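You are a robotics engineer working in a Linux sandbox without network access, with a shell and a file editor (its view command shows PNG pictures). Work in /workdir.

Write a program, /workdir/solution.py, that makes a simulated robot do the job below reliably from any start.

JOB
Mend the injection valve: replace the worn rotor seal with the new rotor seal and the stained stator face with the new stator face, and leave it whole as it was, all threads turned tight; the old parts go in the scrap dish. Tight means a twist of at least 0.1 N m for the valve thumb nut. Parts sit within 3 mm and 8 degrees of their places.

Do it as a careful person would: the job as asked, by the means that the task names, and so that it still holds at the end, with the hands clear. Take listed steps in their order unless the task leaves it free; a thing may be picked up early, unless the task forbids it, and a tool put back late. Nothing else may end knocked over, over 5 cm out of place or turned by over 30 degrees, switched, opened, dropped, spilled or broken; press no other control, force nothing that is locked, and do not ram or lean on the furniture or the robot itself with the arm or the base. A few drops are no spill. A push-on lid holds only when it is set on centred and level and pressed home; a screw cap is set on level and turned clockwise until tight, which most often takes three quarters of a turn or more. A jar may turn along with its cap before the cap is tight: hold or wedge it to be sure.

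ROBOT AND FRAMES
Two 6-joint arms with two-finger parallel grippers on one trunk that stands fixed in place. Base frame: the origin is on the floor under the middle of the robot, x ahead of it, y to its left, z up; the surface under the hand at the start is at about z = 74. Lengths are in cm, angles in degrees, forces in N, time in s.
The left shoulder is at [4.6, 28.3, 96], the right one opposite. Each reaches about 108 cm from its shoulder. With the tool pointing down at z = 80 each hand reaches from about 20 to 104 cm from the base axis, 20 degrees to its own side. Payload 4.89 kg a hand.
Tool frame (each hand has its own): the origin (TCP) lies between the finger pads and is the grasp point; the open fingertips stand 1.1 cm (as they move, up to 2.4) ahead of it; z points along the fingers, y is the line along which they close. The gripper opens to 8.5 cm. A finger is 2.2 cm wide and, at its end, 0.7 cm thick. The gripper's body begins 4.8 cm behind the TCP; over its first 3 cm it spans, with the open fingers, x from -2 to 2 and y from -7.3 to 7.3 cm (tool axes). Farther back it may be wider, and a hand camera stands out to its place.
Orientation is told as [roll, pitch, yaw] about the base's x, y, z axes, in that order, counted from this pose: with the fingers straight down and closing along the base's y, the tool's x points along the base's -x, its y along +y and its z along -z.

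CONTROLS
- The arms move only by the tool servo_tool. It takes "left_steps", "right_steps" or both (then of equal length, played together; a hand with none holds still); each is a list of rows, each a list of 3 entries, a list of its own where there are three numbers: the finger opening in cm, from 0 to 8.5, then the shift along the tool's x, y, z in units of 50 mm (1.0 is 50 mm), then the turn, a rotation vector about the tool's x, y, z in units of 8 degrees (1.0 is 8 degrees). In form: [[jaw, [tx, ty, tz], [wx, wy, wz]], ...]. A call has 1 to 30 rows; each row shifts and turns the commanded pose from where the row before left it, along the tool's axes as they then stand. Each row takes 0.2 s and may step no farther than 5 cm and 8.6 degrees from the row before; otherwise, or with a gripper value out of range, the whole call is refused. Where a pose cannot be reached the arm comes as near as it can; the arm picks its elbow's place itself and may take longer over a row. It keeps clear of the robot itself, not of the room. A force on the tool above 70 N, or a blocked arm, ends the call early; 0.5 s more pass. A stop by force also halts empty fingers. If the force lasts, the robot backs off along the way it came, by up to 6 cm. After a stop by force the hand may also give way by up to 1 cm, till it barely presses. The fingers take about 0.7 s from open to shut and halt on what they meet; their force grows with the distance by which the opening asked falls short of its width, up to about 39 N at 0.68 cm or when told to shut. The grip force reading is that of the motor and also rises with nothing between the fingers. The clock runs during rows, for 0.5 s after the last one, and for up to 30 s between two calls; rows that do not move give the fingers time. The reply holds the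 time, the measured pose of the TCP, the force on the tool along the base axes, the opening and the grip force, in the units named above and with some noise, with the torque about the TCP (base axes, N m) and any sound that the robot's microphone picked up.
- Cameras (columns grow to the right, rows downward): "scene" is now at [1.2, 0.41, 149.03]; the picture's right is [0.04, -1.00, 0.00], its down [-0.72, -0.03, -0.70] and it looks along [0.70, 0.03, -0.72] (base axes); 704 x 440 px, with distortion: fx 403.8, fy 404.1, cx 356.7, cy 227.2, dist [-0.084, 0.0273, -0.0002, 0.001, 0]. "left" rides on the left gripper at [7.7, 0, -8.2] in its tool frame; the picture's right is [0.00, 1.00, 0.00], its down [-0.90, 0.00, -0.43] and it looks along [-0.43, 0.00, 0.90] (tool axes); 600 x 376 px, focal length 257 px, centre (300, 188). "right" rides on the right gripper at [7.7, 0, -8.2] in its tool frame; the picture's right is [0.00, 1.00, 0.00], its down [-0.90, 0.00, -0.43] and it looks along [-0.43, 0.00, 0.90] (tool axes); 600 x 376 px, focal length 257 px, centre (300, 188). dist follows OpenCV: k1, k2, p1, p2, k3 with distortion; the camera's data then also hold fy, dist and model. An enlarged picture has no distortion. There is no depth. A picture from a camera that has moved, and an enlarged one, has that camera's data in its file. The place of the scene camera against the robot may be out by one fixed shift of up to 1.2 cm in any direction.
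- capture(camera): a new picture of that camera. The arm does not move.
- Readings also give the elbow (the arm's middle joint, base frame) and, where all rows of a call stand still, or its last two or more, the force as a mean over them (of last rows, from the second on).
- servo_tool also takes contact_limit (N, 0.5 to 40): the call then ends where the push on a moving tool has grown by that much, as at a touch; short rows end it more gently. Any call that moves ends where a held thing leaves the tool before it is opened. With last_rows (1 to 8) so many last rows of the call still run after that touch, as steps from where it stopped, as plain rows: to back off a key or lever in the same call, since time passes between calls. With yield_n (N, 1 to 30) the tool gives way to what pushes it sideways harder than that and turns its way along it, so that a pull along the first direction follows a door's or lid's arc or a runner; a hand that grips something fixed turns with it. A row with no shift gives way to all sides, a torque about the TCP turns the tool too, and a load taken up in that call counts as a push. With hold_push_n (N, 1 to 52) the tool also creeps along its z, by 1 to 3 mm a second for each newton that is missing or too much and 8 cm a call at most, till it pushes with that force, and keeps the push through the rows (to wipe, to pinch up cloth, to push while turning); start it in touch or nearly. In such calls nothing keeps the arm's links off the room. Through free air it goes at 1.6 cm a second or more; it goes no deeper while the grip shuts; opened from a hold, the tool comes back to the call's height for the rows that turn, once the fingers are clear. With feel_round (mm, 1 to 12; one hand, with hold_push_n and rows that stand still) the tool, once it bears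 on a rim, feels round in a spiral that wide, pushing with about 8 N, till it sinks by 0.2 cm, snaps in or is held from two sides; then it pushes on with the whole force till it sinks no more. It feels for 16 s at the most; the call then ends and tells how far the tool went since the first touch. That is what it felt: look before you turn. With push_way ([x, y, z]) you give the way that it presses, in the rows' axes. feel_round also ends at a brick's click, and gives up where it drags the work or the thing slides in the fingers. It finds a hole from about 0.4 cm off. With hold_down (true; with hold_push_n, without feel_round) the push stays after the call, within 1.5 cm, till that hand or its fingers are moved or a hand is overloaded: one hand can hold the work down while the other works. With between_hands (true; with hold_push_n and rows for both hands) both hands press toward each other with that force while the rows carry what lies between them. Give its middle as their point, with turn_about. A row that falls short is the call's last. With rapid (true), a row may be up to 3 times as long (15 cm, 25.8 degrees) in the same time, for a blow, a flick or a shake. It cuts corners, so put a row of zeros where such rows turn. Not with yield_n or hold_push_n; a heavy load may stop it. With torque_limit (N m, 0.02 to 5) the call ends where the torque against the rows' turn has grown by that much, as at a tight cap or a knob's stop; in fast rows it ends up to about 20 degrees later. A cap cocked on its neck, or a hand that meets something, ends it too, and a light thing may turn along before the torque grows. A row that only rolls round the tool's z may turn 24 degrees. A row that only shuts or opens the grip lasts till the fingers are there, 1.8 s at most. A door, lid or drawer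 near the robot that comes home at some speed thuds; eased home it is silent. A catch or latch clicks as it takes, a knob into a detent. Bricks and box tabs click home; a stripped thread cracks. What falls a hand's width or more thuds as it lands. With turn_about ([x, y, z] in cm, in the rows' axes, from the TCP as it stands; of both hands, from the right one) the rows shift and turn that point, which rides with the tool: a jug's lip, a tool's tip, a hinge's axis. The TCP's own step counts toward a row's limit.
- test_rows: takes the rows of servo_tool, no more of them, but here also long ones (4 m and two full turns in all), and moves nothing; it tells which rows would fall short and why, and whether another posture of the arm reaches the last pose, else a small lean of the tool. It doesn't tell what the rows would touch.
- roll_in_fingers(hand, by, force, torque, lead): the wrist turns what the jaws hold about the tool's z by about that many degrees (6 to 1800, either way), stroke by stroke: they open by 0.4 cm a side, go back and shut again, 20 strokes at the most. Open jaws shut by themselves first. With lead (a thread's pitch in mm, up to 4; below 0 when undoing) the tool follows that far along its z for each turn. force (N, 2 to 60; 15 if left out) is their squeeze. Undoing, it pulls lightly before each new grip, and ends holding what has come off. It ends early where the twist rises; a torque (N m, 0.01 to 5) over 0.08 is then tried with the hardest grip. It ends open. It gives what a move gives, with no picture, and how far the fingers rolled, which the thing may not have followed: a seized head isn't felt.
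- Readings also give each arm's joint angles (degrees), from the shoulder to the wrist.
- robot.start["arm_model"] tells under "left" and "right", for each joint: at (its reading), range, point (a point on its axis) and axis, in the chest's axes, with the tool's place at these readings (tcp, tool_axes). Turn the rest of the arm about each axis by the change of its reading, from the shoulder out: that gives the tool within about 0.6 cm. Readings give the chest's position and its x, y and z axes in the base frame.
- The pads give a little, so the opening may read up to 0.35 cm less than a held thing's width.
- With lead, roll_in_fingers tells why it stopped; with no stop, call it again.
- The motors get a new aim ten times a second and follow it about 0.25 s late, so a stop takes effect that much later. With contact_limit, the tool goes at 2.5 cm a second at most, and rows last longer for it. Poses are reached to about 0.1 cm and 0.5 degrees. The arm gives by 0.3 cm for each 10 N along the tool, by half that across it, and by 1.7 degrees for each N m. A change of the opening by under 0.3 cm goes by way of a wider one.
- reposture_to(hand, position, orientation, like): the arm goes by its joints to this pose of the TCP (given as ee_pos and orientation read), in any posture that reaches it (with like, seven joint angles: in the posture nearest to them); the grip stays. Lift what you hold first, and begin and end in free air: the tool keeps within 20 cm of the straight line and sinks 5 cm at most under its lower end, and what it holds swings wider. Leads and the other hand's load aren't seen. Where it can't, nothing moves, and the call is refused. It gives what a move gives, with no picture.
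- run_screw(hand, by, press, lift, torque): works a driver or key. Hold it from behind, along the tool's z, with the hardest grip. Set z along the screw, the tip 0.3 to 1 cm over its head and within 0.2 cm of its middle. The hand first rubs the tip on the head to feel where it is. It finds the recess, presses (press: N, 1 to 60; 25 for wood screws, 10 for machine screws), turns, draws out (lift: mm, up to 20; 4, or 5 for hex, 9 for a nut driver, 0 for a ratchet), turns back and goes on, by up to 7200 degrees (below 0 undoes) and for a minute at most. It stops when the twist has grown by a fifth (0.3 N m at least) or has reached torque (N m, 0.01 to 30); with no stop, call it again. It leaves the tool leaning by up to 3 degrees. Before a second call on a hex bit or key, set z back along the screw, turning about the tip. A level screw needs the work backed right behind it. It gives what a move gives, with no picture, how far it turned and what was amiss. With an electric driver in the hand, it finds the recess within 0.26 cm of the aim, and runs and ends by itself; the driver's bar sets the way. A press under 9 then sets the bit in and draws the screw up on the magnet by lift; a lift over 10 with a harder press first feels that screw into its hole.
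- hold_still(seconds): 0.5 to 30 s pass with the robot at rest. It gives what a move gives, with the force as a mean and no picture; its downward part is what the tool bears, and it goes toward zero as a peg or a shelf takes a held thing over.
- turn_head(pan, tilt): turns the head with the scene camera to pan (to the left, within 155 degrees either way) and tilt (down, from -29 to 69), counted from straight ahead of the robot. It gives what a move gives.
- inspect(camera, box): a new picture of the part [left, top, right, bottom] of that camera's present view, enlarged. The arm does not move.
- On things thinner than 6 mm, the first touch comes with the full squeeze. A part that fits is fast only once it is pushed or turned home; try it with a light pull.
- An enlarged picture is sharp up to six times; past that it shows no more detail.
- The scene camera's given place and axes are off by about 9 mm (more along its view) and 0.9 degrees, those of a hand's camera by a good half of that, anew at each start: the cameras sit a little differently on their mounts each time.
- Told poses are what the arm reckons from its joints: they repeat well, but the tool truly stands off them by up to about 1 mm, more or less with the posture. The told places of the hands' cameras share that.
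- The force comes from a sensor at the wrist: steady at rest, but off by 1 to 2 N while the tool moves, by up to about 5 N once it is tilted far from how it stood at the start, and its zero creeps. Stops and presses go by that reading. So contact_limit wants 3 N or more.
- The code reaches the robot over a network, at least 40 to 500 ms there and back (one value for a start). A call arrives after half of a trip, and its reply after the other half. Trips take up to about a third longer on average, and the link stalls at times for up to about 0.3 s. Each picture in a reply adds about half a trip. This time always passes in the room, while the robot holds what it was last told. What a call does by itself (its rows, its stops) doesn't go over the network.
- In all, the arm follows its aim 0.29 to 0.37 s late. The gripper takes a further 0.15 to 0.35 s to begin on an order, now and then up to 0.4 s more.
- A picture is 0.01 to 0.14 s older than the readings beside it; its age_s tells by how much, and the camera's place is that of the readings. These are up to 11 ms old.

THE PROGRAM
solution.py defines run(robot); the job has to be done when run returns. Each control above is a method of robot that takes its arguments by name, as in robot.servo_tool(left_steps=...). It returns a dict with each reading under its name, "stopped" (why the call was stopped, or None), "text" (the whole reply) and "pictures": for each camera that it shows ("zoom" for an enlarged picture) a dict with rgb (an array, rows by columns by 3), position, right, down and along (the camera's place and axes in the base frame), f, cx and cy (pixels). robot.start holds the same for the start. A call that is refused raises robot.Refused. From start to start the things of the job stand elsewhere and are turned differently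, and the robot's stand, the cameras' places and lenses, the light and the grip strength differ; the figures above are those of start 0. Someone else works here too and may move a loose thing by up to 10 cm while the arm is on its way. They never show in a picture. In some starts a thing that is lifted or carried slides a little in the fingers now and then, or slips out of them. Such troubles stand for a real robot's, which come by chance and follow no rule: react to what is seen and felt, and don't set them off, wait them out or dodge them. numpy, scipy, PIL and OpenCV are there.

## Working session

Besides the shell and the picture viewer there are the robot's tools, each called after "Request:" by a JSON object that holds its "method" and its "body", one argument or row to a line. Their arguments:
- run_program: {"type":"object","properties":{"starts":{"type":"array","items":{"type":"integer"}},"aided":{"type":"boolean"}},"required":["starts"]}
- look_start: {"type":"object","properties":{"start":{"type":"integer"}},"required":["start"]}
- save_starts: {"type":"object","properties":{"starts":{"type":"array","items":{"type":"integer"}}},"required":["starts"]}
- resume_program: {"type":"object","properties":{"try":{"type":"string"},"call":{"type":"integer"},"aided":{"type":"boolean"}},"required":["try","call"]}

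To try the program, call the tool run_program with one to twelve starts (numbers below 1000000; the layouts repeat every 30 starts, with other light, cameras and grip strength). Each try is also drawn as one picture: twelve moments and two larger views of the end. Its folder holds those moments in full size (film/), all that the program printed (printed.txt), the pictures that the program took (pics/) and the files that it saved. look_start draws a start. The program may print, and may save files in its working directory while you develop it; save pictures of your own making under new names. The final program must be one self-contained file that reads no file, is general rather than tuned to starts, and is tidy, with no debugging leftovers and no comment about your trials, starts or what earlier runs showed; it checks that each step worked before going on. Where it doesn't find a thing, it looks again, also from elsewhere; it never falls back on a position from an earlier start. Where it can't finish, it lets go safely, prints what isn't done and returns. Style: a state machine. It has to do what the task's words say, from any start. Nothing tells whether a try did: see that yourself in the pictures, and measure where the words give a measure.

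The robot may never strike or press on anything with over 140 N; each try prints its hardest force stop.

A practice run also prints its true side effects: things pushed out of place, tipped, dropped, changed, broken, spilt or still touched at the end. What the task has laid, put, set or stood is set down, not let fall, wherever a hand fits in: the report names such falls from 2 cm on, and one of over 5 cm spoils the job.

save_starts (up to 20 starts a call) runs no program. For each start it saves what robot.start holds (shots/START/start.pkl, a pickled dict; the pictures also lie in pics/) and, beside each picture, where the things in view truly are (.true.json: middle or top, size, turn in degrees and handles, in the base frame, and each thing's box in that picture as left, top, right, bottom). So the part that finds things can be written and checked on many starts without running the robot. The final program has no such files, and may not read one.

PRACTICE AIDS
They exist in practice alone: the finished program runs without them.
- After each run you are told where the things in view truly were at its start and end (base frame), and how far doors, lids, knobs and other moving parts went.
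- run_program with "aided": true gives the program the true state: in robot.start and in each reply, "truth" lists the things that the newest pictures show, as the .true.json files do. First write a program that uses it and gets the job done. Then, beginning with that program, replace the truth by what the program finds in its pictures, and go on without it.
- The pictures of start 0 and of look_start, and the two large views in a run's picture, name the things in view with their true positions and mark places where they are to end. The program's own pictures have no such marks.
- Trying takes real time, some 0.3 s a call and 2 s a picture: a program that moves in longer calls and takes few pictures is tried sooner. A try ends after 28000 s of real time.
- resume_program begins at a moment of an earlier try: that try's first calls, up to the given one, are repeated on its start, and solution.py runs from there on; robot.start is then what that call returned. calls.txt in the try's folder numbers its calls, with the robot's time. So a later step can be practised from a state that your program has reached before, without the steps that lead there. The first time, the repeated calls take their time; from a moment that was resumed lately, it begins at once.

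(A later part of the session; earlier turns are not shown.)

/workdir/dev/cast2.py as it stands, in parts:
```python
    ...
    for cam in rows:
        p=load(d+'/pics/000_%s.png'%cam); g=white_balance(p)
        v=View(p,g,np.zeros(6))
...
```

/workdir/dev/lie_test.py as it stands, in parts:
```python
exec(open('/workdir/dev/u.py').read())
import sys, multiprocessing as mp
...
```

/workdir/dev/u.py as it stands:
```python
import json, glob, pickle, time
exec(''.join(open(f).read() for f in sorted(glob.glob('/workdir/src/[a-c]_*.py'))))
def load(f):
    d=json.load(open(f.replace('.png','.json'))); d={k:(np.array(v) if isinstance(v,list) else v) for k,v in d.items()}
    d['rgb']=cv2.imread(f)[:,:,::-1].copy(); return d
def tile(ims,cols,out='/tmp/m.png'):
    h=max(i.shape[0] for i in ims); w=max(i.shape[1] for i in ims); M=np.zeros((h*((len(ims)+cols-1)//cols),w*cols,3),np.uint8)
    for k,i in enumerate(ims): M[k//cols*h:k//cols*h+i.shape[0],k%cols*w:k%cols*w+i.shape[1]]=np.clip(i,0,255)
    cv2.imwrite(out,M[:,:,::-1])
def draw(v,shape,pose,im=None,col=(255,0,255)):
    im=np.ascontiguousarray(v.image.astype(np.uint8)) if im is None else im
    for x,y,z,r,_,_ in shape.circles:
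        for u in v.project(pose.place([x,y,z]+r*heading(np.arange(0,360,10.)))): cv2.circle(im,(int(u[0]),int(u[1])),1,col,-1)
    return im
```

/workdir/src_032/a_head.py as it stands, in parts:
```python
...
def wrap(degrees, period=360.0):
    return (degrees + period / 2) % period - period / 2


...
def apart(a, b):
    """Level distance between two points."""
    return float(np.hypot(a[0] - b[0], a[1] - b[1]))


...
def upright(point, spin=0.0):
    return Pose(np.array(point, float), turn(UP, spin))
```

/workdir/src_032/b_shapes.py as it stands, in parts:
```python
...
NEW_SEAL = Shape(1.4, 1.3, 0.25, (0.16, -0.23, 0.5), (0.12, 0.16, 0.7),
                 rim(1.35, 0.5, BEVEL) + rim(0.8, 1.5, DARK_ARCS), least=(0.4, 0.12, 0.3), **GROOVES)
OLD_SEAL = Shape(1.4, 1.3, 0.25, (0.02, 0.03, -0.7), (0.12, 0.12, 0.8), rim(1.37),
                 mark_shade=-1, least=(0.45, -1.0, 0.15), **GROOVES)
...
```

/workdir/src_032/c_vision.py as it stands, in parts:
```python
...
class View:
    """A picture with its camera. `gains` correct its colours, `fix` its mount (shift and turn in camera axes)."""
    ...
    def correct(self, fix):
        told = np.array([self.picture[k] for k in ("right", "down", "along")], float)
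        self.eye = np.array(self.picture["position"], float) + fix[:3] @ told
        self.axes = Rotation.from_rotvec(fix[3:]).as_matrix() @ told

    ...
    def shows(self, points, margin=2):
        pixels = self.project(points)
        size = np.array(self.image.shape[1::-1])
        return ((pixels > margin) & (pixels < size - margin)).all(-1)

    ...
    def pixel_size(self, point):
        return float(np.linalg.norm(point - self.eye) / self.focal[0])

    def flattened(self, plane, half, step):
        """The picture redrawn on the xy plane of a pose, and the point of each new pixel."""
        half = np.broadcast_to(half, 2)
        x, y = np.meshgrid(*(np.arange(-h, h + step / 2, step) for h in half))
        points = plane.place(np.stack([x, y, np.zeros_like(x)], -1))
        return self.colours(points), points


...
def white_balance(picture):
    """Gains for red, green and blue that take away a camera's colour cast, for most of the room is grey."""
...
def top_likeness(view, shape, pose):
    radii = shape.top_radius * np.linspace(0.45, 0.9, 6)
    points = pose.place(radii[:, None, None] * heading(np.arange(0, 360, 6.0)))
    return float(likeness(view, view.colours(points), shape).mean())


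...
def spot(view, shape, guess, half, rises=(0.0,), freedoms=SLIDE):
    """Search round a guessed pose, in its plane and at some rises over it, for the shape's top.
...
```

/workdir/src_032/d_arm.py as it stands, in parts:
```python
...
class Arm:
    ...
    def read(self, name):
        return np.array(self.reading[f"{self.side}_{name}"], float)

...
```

View /workdir/runs/033_start23/film.png

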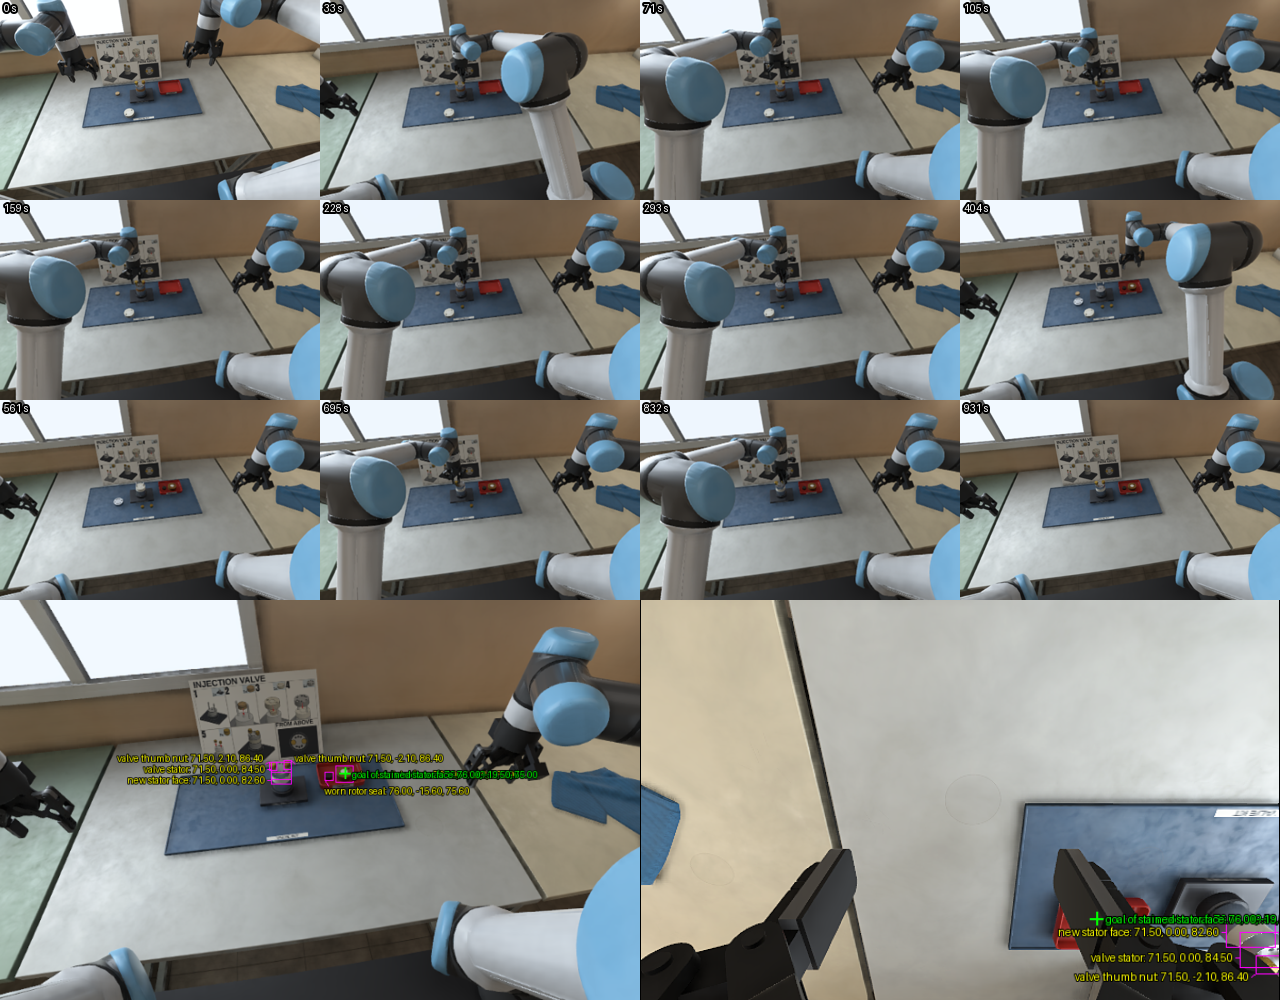

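```bash
cd /workdir; cat runs/033_start22/printed.txt; grep -c roll_in runs/033_*/calls.txt; ls runs/033_start22/film; cat > /tmp/v.py <<'EOF'
exec(open('/workdir/dev/u.py').read())
def log(*a): pass
V={15:(81.5,-10),16:(66.5,-10),17:(76.5,10),18:(66.5,5),19:(76.5,10),20:(66.5,5),21:(81.5,-5),22:(71.5,10),23:(71.5,0),24:(71.5,5),25:(71.5,0),26:(66.5,0)}
ims=[]
for s,xy in V.items():
    R='runs/033_start%d'%s; got={}
    for f in sorted(glob.glob(R+'/pics/*_zoom.png')):
        p=load(f)
        if p['position'][2]>120 or apart(p['position'],xy)>10: continue
        v=View(p,np.ones(3),np.zeros(6)); g=upright([*xy,82.85])
        if not v.shows(g.p) or v.pixel_size(g.p)>0.03: continue
        for name,shape in (('old',OLD_SEAL),('new',NEW_SEAL)):
            pose,share,marks=spot(v,shape,g,1.0)[0]
            if share>0.45 and top_likeness(v,shape,pose)>0.45 and marks>(0.2 if name=='new' else 0.04) and p['position'][2]>98:
                im,_=v.flattened(upright(pose.p),3.2,0.03); got[name]=(im,pose.spin,f[-12:-9])
    row=[]
    for name in ('old','new'):
        im=np.ascontiguousarray(np.clip(got[name][0],0,255).astype(np.uint8)) if name in got else np.zeros((214,214,3),np.uint8)
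        cv2.putText(im,'%d %s %s'%(s,name,'%.1f'%got[name][1] if name in got else '-'),(2,14),0,0.5,(255,255,0),1); ims.append(im)
    print(s,{k:(round(v[1],1),v[2]) for k,v in got.items()})
tile(ims,6)
EOF
python3 /tmp/v.py
```

```text
Setback: the second thumb nut is not where it was
Setback: the second thumb nut slipped out
The valve is mended.
runs/033_start15/calls.txt:2
runs/033_start16/calls.txt:2
runs/033_start17/calls.txt:2
runs/033_start18/calls.txt:2
runs/033_start19/calls.txt:2
runs/033_start20/calls.txt:4
runs/033_start21/calls.txt:2
runs/033_start22/calls.txt:2
runs/033_start23/calls.txt:4
runs/033_start24/calls.txt:2
runs/033_start25/calls.txt:2
runs/033_start26/calls.txt:4
00_0s.png
01_27s.png
02_66s.png
03_99s.png
04_142s.png
05_202s.png
06_288s.png
07_398s.png
08_546s.png
09_643s.png
10_751s.png
11_861s.png
15 {'old': (-59.3, '262'), 'new': (-60.1, '315')}
16 {'old': (-67.9, '287'), 'new': (-58.2, '342')}
17 {'new': (-58.8, '341')}
18 {'old': (57.4, '285'), 'new': (56.3, '336')}
19 {'old': (58.7, '282'), 'new': (59.4, '331')}
20 {'old': (56.7, '287'), 'new': (-58.6, '337')}
21 {'old': (-59.5, '278'), 'new': (-58.3, '330')}
22 {'old': (58.9, '281'), 'new': (61.1, '335')}
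23 {'old': (-59.5, '281'), 'new': (-59.0, '329')}
24 {'old': (58.4, '292'), 'new': (-57.0, '341')}
25 {}
26 {}
```

```bash
cd /workdir; cat > /tmp/v.py <<'EOF'
exec(open('/workdir/dev/u.py').read())
import sys
def log(*a): pass
V=eval(sys.argv[2])
ims=[]
for s,xy in V.items():
    R='runs/%s_start%d'%(sys.argv[1],s); got={}
    gains=[white_balance(load(R+'/pics/000_%s.png'%c)) for c in ('left','right')]
    for f in sorted(glob.glob(R+'/pics/*_zoom.png')):
        p=load(f)
        if not 98<p['position'][2]<120 or apart(p['position'],xy)>10: continue
        g=upright([*xy,82.85])
        for gain in gains:
            v=View(p,gain,np.zeros(6))
            if not v.shows(g.p) or v.pixel_size(g.p)>0.03: continue
            pose,share,marks=spot(v,NEW_SEAL,g,1.3)[0]
            if share>0.3 and top_likeness(v,NEW_SEAL,pose)>0.4 and marks>0.15:
                got=(v.flattened(upright(pose.p),3.2,0.025)[0],pose.spin,f[-12:-9],pose.p)
    im=np.ascontiguousarray(np.clip(got[0],0,255).astype(np.uint8)) if got else np.zeros((214,214,3),np.uint8)
    cv2.putText(im,'%d: %s'%(s,'%.1f deg off'%wrap(got[1]-60,120) if got else '-'),(2,14),0,0.5,(255,255,0),1); ims.append(im)
    print(s,got and (round(wrap(got[1]-60,120),1),got[2],np.round(got[3],1)))
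tile(ims,4)
EOF
python3 /tmp/v.py 033 "{15:(81.5,-10),16:(66.5,-10),17:(76.5,10),18:(66.5,5),19:(76.5,10),20:(66.5,5),21:(81.5,-5),22:(71.5,10),23:(71.5,0),24:(71.5,5),25:(71.5,0),26:(66.5,0)}"
```

```text
15 (-0.2, '315', array([81.5, -9.3, 82.8]))
16 (1.9, '342', array([ 66.9, -10. ,  82.8]))
17 (0.9, '341', array([77. ,  9.4, 82.8]))
18 (-3.1, '336', array([66.5,  5.4, 82.8]))
19 (-0.6, '331', array([76.9, 10. , 82.8]))
20 (1.3, '337', array([66.2,  5. , 82.8]))
21 (1.0, '330', array([81.7, -4.7, 82.8]))
22 (1.4, '335', array([71.4, 10.3, 82.8]))
23 (1.0, '329', array([71.6, -0.2, 82.8]))
24 (2.8, '341', array([71.4,  4.9, 82.8]))
25 {}
26 (-3.5, '349', array([66.4, -0.1, 82.8]))
```

View /tmp/m.png

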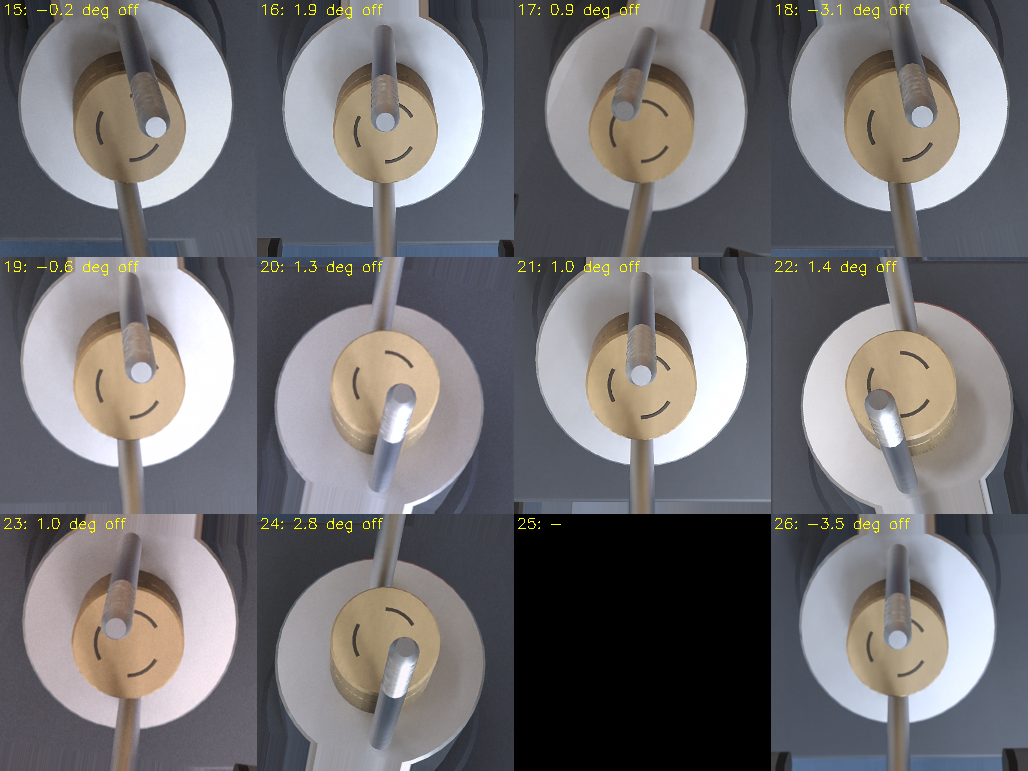

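```bash
cd /workdir; cp /tmp/v.py dev/seal_check.py; md5sum solution.py
```

```text
8962e5df3734b93e9a7f1fc1788b551e  solution.py
```

Request:
{"method": "run_program", "body": {
  "starts": [27,28,29,1035,2056,3077,4099,5121,6143,7165,8188,9209]
}}

```text
start 27: the program ran to its end; ended at 862 s after 526 calls; force stops 0; side effects: none; picture: runs/034_start27/film.png
truly, at the start (base frame, cm): new rotor seal middle [78.1, 24.0, 75.2], turned 80.0 degrees; new stator face middle [73.6, 34.9, 75.6], turned -126.0 degrees; valve stator middle [81.5, 10.0, 84.5], turned -90.0 degrees; valve thumb nut middle [81.5, 12.1, 86.4], turned -90.0 degrees; valve thumb nut middle [81.5, 7.9, 86.4], turned -90.0 degrees; stained stator face middle [81.5, 10.0, 82.6], turned -90.0 degrees; scrap dish top [86.0, -9.5, 75.0], turned -90.0 degrees; scrap dish middle [86.0, -9.5, 75.8], turned -90.0 degrees; valve body middle [81.5, 10.0, 80.7], turned -90.0 degrees; valve kit tray middle [78.5, 10.0, 74.5], turned -90.0 degrees
truly, at the end (base frame, cm): new rotor seal middle [81.6, 10.0, 82.2], turned 149.0 degrees; new stator face middle [81.6, 10.0, 82.6], turned -90.0 degrees; valve stator middle [81.6, 10.0, 84.5], turned -90.0 degrees; valve thumb nut middle [81.5, 12.1, 86.4], turned 116.0 degrees; valve thumb nut middle [81.5, 7.9, 86.4], turned 115.0 degrees; worn rotor seal middle [86.1, -5.6, 75.6], turned -38.0 degrees; stained stator face middle [86.1, -10.9, 76.0], turned -82.0 degrees; scrap dish top [86.0, -9.5, 75.0], turned -90.0 degrees
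The valve is mended.

start 28: the program ran to its end; ended at 864 s after 541 calls; force stops 0; side effects: none; picture: runs/034_start28/film.png
truly, at the start (base frame, cm): new rotor seal middle [86.8, 14.1, 75.2], turned 83.0 degrees; new stator face middle [67.0, 1.3, 75.6], turned 94.0 degrees; valve stator middle [81.5, 0.0, 84.5], turned -90.0 degrees; valve thumb nut middle [81.5, 2.1, 86.4], turned -90.0 degrees; valve thumb nut middle [81.5, -2.1, 86.4], turned -90.0 degrees; stained stator face middle [81.5, 0.0, 82.6], turned -90.0 degrees; scrap dish top [86.0, -19.5, 75.0], turned -90.0 degrees; scrap dish middle [86.0, -19.5, 75.8], turned -90.0 degrees; valve body middle [81.5, 0.0, 80.7], turned -90.0 degrees; valve kit tray middle [78.5, 0.0, 74.5], turned -90.0 degrees
truly, at the end (base frame, cm): new rotor seal middle [81.5, 0.0, 82.2], turned 31.0 degrees; new stator face middle [81.4, 0.0, 82.6], turned 90.0 degrees; valve stator middle [81.4, 0.0, 84.5], turned -90.0 degrees; valve thumb nut middle [81.5, 2.1, 86.4], turned 115.0 degrees; valve thumb nut middle [81.5, -2.1, 86.4], turned 115.0 degrees; worn rotor seal middle [86.1, -15.5, 75.6], turned -97.0 degrees; stained stator face middle [86.0, -20.9, 76.0], turned -53.0 degrees; scrap dish top [86.0, -19.5, 75.0], turned -90.0 degrees
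Setback: the stator has slid in the fingers
The valve is mended.

start 29: the program ran to its end; ended at 930 s after 527 calls; force stops 0; side effects: none; picture: runs/034_start29/film.png
truly, at the start (base frame, cm): new rotor seal middle [70.7, 7.9, 75.2], turned 14.0 degrees; new stator face middle [65.2, -8.4, 75.6], turned 145.0 degrees; valve stator middle [76.5, -5.0, 84.5], turned -90.0 degrees; valve thumb nut middle [76.5, -2.9, 86.4], turned -90.0 degrees; valve thumb nut middle [76.5, -7.1, 86.4], turned -90.0 degrees; stained stator face middle [76.5, -5.0, 82.6], turned -90.0 degrees; scrap dish top [81.0, -24.5, 75.0], turned -90.0 degrees; scrap dish middle [81.0, -24.5, 75.8], turned -90.0 degrees; valve body middle [76.5, -5.0, 80.7], turned -90.0 degrees; valve kit tray middle [73.5, -5.0, 74.5], turned -90.0 degrees
truly, at the end (base frame, cm): new rotor seal middle [76.4, -4.9, 82.2], turned -91.0 degrees; new stator face middle [76.4, -4.9, 82.6], turned 90.0 degrees; valve stator middle [76.4, -4.9, 84.5], turned -90.0 degrees; valve thumb nut middle [76.5, -2.8, 86.4], turned 117.0 degrees; valve thumb nut middle [76.5, -7.0, 86.4], turned 117.0 degrees; worn rotor seal middle [81.0, -20.5, 75.6], turned -90.0 degrees; stained stator face middle [81.0, -25.8, 76.0], turned -52.0 degrees; scrap dish top [81.0, -24.4, 75.0], turned -90.0 degrees
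The valve is mended.

start 1035: the program ran to its end; ended at 980 s after 525 calls; force stops 0; side effects: none; picture: runs/034_start1035/film.png
truly, at the start (base frame, cm): new rotor seal middle [64.7, 3.6, 75.2], turned -32.0 degrees; new stator face middle [69.1, 13.7, 75.6], turned -101.0 degrees; valve stator middle [81.5, -10.0, 84.5], turned -90.0 degrees; valve thumb nut middle [81.5, -7.9, 86.4], turned -90.0 degrees; valve thumb nut middle [81.5, -12.1, 86.4], turned -90.0 degrees; stained stator face middle [81.5, -10.0, 82.6], turned -90.0 degrees; scrap dish top [86.0, -29.5, 75.0], turned -90.0 degrees; scrap dish middle [86.0, -29.5, 75.8], turned -90.0 degrees; valve body middle [81.5, -10.0, 80.7], turned -90.0 degrees; valve kit tray middle [78.5, -10.0, 74.5], turned -90.0 degrees
truly, at the end (base frame, cm): new rotor seal middle [81.5, -10.0, 82.2], turned -89.0 degrees; new stator face middle [81.4, -10.0, 82.6], turned -90.0 degrees; valve stator middle [81.4, -10.0, 84.5], turned -90.0 degrees; valve thumb nut middle [81.5, -7.9, 86.4], turned 114.0 degrees; valve thumb nut middle [81.5, -12.1, 86.4], turned 117.0 degrees; worn rotor seal middle [85.9, -25.5, 75.6], turned 97.0 degrees; stained stator face middle [86.0, -31.0, 76.0], turned -128.0 degrees; scrap dish top [86.0, -29.5, 75.0], turned -90.0 degrees
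The valve is mended.

start 2056: the program ran to its end; ended at 853 s after 527 calls; force stops 0; side effects: none; picture: runs/034_start2056/film.png
truly, at the start (base frame, cm): new rotor seal middle [76.0, -14.0, 75.2], turned -53.0 degrees; new stator face middle [51.5, 3.6, 75.6], turned 177.0 degrees; valve stator middle [66.5, -10.0, 84.5], turned -90.0 degrees; valve thumb nut middle [66.5, -7.9, 86.4], turned -90.0 degrees; valve thumb nut middle [66.5, -12.1, 86.4], turned -90.0 degrees; stained stator face middle [66.5, -10.0, 82.6], turned -90.0 degrees; scrap dish top [71.0, -29.5, 75.0], turned -90.0 degrees; scrap dish middle [71.0, -29.5, 75.8], turned -90.0 degrees; valve body middle [66.5, -10.0, 80.7], turned -90.0 degrees; valve kit tray middle [63.5, -10.0, 74.5], turned -90.0 degrees
truly, at the end (base frame, cm): new rotor seal middle [66.5, -9.9, 82.2], turned 31.0 degrees; new stator face middle [66.6, -9.9, 82.6], turned -90.0 degrees; valve stator middle [66.5, -9.9, 84.5], turned -90.0 degrees; valve thumb nut middle [66.5, -7.8, 86.4], turned 115.0 degrees; valve thumb nut middle [66.5, -12.0, 86.4], turned 113.0 degrees; worn rotor seal middle [71.0, -25.6, 75.6], turned -97.0 degrees; stained stator face middle [71.1, -31.0, 76.0], turned -52.0 degrees; scrap dish top [71.0, -29.5, 75.0], turned -90.0 degrees; scrap dish middle [71.0, -29.5, 75.8], turned -90.0 degrees
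The valve is mended.

start 3077: the program ran to its end; ended at 912 s after 512 calls; force stops 0; side effects: none; picture: runs/034_start3077/film.png
truly, at the start (base frame, cm): new rotor seal middle [75.2, 28.0, 75.2], turned 135.0 degrees; new stator face middle [64.1, 11.6, 75.6], turned -38.0 degrees; valve stator middle [76.5, 10.0, 84.5], turned -90.0 degrees; valve thumb nut middle [76.5, 12.1, 86.4], turned -90.0 degrees; valve thumb nut middle [76.5, 7.9, 86.4], turned -90.0 degrees; stained stator face middle [76.5, 10.0, 82.6], turned -90.0 degrees; scrap dish top [81.0, -9.5, 75.0], turned -90.0 degrees; valve body middle [76.5, 10.0, 80.7], turned -90.0 degrees; scrap dish middle [81.0, -9.5, 75.8], turned -90.0 degrees; valve kit tray middle [73.5, 10.0, 74.5], turned -90.0 degrees
truly, at the end (base frame, cm): new stator face middle [76.6, 10.1, 82.6], turned -90.0 degrees; valve stator middle [76.5, 10.1, 84.5], turned -90.0 degrees; valve thumb nut middle [76.5, 12.2, 86.4], turned 112.0 degrees; valve thumb nut middle [76.5, 8.0, 86.4], turned 139.0 degrees; worn rotor seal middle [81.0, -5.5, 75.6], turned -83.0 degrees; stained stator face middle [81.1, -10.8, 76.0], turned -127.0 degrees; scrap dish top [81.0, -9.4, 75.0], turned -90.0 degrees
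Setback: the second thumb nut is not where it was
The valve is mended.

start 4099: the program ran to its end; ended at 988 s after 503 calls; force stops 0; side effects: none; picture: runs/034_start4099/film.png
truly, at the start (base frame, cm): new rotor seal middle [76.1, 22.2, 75.2], turned -22.0 degrees; new stator face middle [64.6, 14.9, 75.6], turned -42.0 degrees; valve stator middle [76.5, 10.0, 84.5], turned -90.0 degrees; valve thumb nut middle [76.5, 12.1, 86.4], turned -90.0 degrees; valve thumb nut middle [76.5, 7.9, 86.4], turned -90.0 degrees; stained stator face middle [76.5, 10.0, 82.6], turned -90.0 degrees; scrap dish top [81.0, -9.5, 75.0], turned -90.0 degrees; scrap dish middle [81.0, -9.5, 75.8], turned -90.0 degrees; valve body middle [76.5, 10.0, 80.7], turned -90.0 degrees; valve kit tray middle [73.5, 10.0, 74.5], turned -90.0 degrees
truly, at the end (base frame, cm): new stator face middle [76.5, 10.1, 82.6], turned -90.0 degrees; valve stator middle [76.4, 10.1, 84.5], turned -90.0 degrees; valve thumb nut middle [76.5, 12.1, 86.4], turned 120.0 degrees; valve thumb nut middle [76.5, 7.9, 86.4], turned 114.0 degrees; worn rotor seal middle [81.1, -5.6, 75.6], turned -90.0 degrees; stained stator face middle [81.0, -10.9, 76.0], turned -53.0 degrees; scrap dish top [81.0, -9.5, 75.0], turned -90.0 degrees
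The valve is mended.

start 5121: the program ran to its end; ended at 952 s after 525 calls; force stops 0; side effects: none; picture: runs/034_start5121/film.png
truly, at the start (base frame, cm): new rotor seal middle [85.2, 6.1, 75.2], turned 112.0 degrees; new stator face middle [69.1, 1.5, 75.6], turned -115.0 degrees; valve stator middle [81.5, -5.0, 84.5], turned -90.0 degrees; valve thumb nut middle [81.5, -2.9, 86.4], turned -90.0 degrees; valve thumb nut middle [81.5, -7.1, 86.4], turned -90.0 degrees; stained stator face middle [81.5, -5.0, 82.6], turned -90.0 degrees; scrap dish top [86.0, -24.5, 75.0], turned -90.0 degrees; valve kit tray middle [78.5, -5.0, 74.5], turned -90.0 degrees; valve body middle [81.5, -5.0, 80.7], turned -90.0 degrees
truly, at the end (base frame, cm): new rotor seal middle [81.5, -4.9, 82.2], turned -90.0 degrees; new stator face middle [81.5, -4.9, 82.6], turned -90.0 degrees; valve stator middle [81.5, -4.9, 84.5], turned -91.0 degrees; valve thumb nut middle [81.5, -2.9, 86.4], turned 116.0 degrees; valve thumb nut middle [81.5, -7.1, 86.4], turned 145.0 degrees; worn rotor seal middle [86.0, -20.5, 75.6], turned -108.0 degrees; stained stator face middle [86.0, -26.0, 76.0], turned -128.0 degrees; scrap dish top [86.0, -24.5, 75.0], turned -90.0 degrees
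Setback: the second thumb nut is not where it was
The valve is mended.

start 6143: the program ran to its end; ended at 1015 s after 581 calls; force stops 0; side effects: none; picture: runs/034_start6143/film.png
truly, at the start (base frame, cm): new rotor seal middle [75.7, 15.6, 75.2], turned -75.0 degrees; new stator face middle [58.1, 8.1, 75.6], turned -51.0 degrees; valve stator middle [71.5, 0.0, 84.5], turned -90.0 degrees; valve thumb nut middle [71.5, 2.1, 86.4], turned -90.0 degrees; valve thumb nut middle [71.5, -2.1, 86.4], turned -90.0 degrees; stained stator face middle [71.5, 0.0, 82.6], turned -90.0 degrees; scrap dish top [76.0, -19.5, 75.0], turned -90.0 degrees; valve body middle [71.5, 0.0, 80.7], turned -90.0 degrees; valve kit tray middle [68.5, 0.0, 74.5], turned -90.0 degrees
truly, at the end (base frame, cm): new rotor seal middle [71.4, 0.0, 82.2], turned 29.0 degrees; new stator face middle [71.4, 0.0, 82.6], turned -90.0 degrees; valve stator middle [71.4, 0.0, 84.5], turned -90.0 degrees; valve thumb nut middle [71.5, 2.1, 86.4], turned 89.0 degrees; valve thumb nut middle [71.5, -2.1, 86.4], turned 115.0 degrees; worn rotor seal middle [76.0, -15.5, 75.6], turned -98.0 degrees; stained stator face middle [76.0, -20.9, 76.0], turned -127.0 degrees; scrap dish top [76.0, -19.5, 75.0], turned -90.0 degrees
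Setback: the new rotor seal has slid in the fingers
Setback: the stator has slid in the fingers
The valve is mended.

start 7165: the program ran to its end; ended at 1027 s after 508 calls; force stops 0; side effects: none; picture: runs/034_start7165/film.png
truly, at the start (base frame, cm): new rotor seal middle [76.9, 12.9, 75.2], turned -130.0 degrees; new stator face middle [64.0, 24.0, 75.6], turned -132.0 degrees; valve stator middle [71.5, 0.0, 84.5], turned -90.0 degrees; valve thumb nut middle [71.5, 2.1, 86.4], turned -90.0 degrees; valve thumb nut middle [71.5, -2.1, 86.4], turned -90.0 degrees; stained stator face middle [71.5, 0.0, 82.6], turned -90.0 degrees; scrap dish top [76.0, -19.5, 75.0], turned -90.0 degrees; scrap dish middle [76.0, -19.5, 75.8], turned -90.0 degrees; valve body middle [71.5, 0.0, 80.7], turned -90.0 degrees; valve kit tray middle [68.5, 0.0, 74.5], turned -90.0 degrees
truly, at the end (base frame, cm): new rotor seal middle [71.5, -0.1, 82.2], turned -90.0 degrees; new stator face middle [71.4, -0.1, 82.6], turned -90.0 degrees; valve stator middle [71.4, -0.1, 84.5], turned -90.0 degrees; valve thumb nut middle [71.5, 2.0, 86.4], turned 140.0 degrees; valve thumb nut middle [71.5, -2.2, 86.4], turned 107.0 degrees; worn rotor seal middle [75.9, -15.6, 75.6], turned -102.0 degrees; stained stator face middle [75.9, -21.0, 76.0], turned -53.0 degrees; scrap dish top [76.0, -19.5, 75.0], turned -90.0 degrees
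The valve is mended.

start 8188: the program ran to its end; ended at 980 s after 517 calls; force stops 0; side effects: none; picture: runs/034_start8188/film.png
truly, at the start (base frame, cm): new rotor seal middle [86.8, 14.1, 75.2], turned 83.0 degrees; new stator face middle [67.0, 1.3, 75.6], turned 94.0 degrees; valve stator middle [81.5, 0.0, 84.5], turned -90.0 degrees; valve thumb nut middle [81.5, 2.1, 86.4], turned -90.0 degrees; valve thumb nut middle [81.5, -2.1, 86.4], turned -90.0 degrees; stained stator face middle [81.5, 0.0, 82.6], turned -90.0 degrees; scrap dish top [86.0, -19.5, 75.0], turned -90.0 degrees; scrap dish middle [86.0, -19.5, 75.8], turned -90.0 degrees; valve body middle [81.5, 0.0, 80.7], turned -90.0 degrees; valve kit tray middle [78.5, 0.0, 74.5], turned -90.0 degrees
truly, at the end (base frame, cm): new rotor seal middle [81.5, 0.0, 82.2], turned 31.0 degrees; new stator face middle [81.5, 0.0, 82.6], turned 90.0 degrees; valve stator middle [81.5, 0.0, 84.5], turned -91.0 degrees; valve thumb nut middle [81.5, 2.1, 86.4], turned 122.0 degrees; valve thumb nut middle [81.5, -2.1, 86.4], turned 127.0 degrees; worn rotor seal middle [86.0, -15.5, 75.6], turned -90.0 degrees; stained stator face middle [86.0, -21.0, 76.0], turned -52.0 degrees; scrap dish top [86.0, -19.5, 75.0], turned -90.0 degrees
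The valve is mended.

start 9209: the program ran to its end; ended at 937 s after 514 calls; force stops 0; side effects: none; picture: runs/034_start9209/film.png
truly, at the start (base frame, cm): new rotor seal middle [70.7, 7.9, 75.2], turned 14.0 degrees; new stator face middle [65.2, -8.4, 75.6], turned 145.0 degrees; valve stator middle [76.5, -5.0, 84.5], turned -90.0 degrees; valve thumb nut middle [76.5, -2.9, 86.4], turned -90.0 degrees; valve thumb nut middle [76.5, -7.1, 86.4], turned -90.0 degrees; stained stator face middle [76.5, -5.0, 82.6], turned -90.0 degrees; scrap dish top [81.0, -24.5, 75.0], turned -90.0 degrees; valve body middle [76.5, -5.0, 80.7], turned -90.0 degrees
truly, at the end (base frame, cm): new rotor seal middle [76.5, -4.9, 82.2], turned -90.0 degrees; new stator face middle [76.5, -4.9, 82.6], turned 89.0 degrees; valve stator middle [76.5, -4.9, 84.5], turned -90.0 degrees; valve thumb nut middle [76.5, -2.8, 86.4], turned 114.0 degrees; valve thumb nut middle [76.5, -7.0, 86.4], turned 109.0 degrees; worn rotor seal middle [81.1, -20.5, 75.6], turned -97.0 degrees; stained stator face middle [81.1, -25.8, 76.0], turned -52.0 degrees; scrap dish top [81.0, -24.5, 75.0], turned -90.0 degrees
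The valve is mended.
```

```bash
cd /workdir; python3 dev/seal_check.py 034 "{3077:(76.5,10),4099:(76.5,10)}"; cp /tmp/m.png /tmp/seals.png; python3 - <<'EOF'
exec(open('/workdir/dev/u.py').read())
ims=[]
for R in sorted(glob.glob('runs/034_*')):
    z=sorted(glob.glob(R+'/pics/*_zoom.png'))
    a=cv2.resize(cv2.imread(z[-3])[:,:,::-1],(240,150)); d=cv2.resize(cv2.imread(sorted(glob.glob(R+'/pics/*_left.png')+glob.glob(R+'/pics/*_right.png'))[-1])[:,:,::-1],(240,150))
    im=np.ascontiguousarray(np.hstack([a,d])); cv2.putText(im,R.split('start')[1],(2,14),0,0.5,(255,255,0),1); ims.append(im)
s=cv2.imread('/tmp/seals.png')[:,:514,::-1]; ims.append(cv2.resize(s,(300,150)))
tile(ims,3)
EOF
md5sum solution.py final_033.py; cat runs/03[34]_*/printed.txt | sort | uniq -c | sort -rn
```

```text
3077 (-0.3, '331', array([76.3, 10.4, 82.8]))
4099 (-2.5, '336', array([76.5,  9.9, 82.8]))
8962e5df3734b93e9a7f1fc1788b551e  solution.py
8962e5df3734b93e9a7f1fc1788b551e  final_033.py
     24 The valve is mended.
      4 Setback: the second thumb nut is not where it was
      2 Setback: the stator has slid in the fingers
      1 Setback: the stator slipped out
      1 Setback: the second thumb nut slipped out
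      1 Setback: the new stator face is not where it was
      1 Setback: the new stator face has slid in the fingers
      1 Setback: the new rotor seal has slid in the fingers
      1 Setback: the first thumb nut is not where it was
```

View /tmp/m.png

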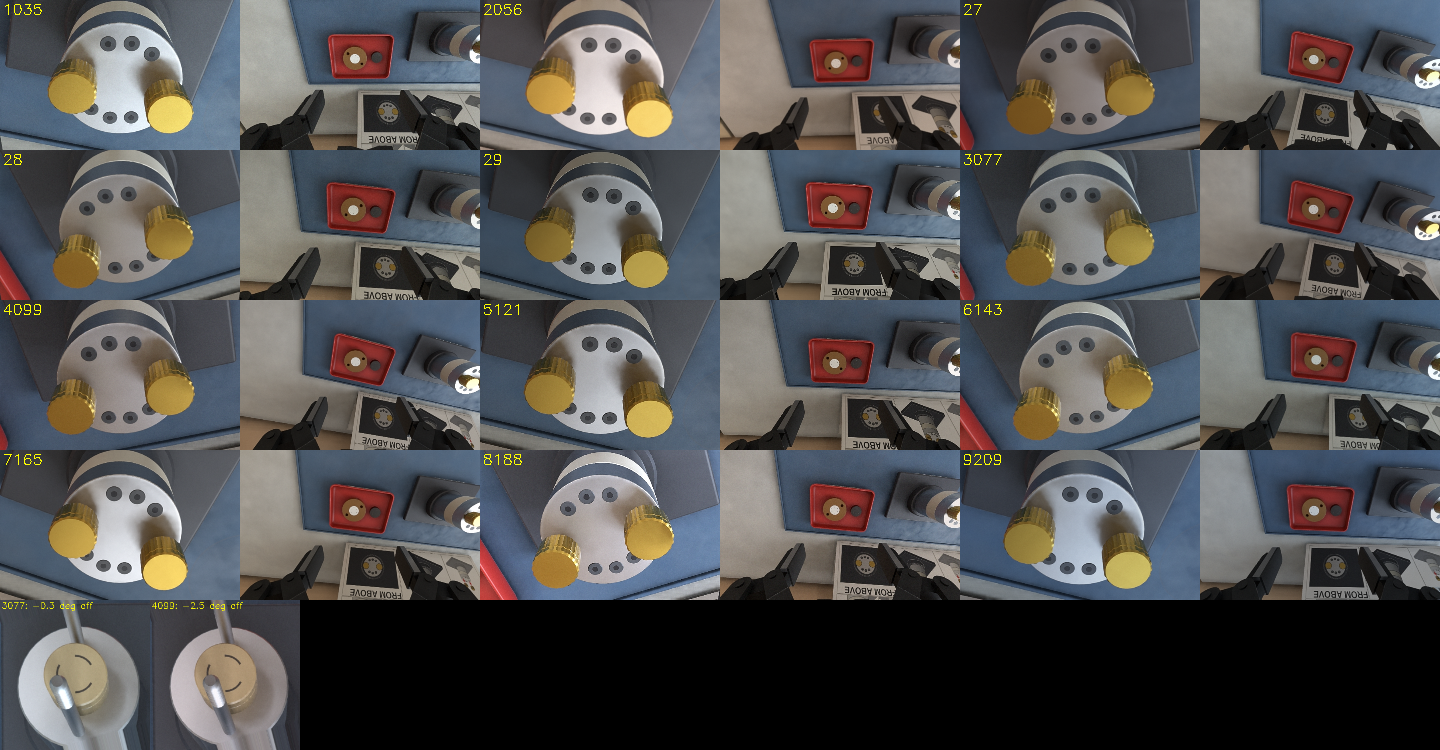

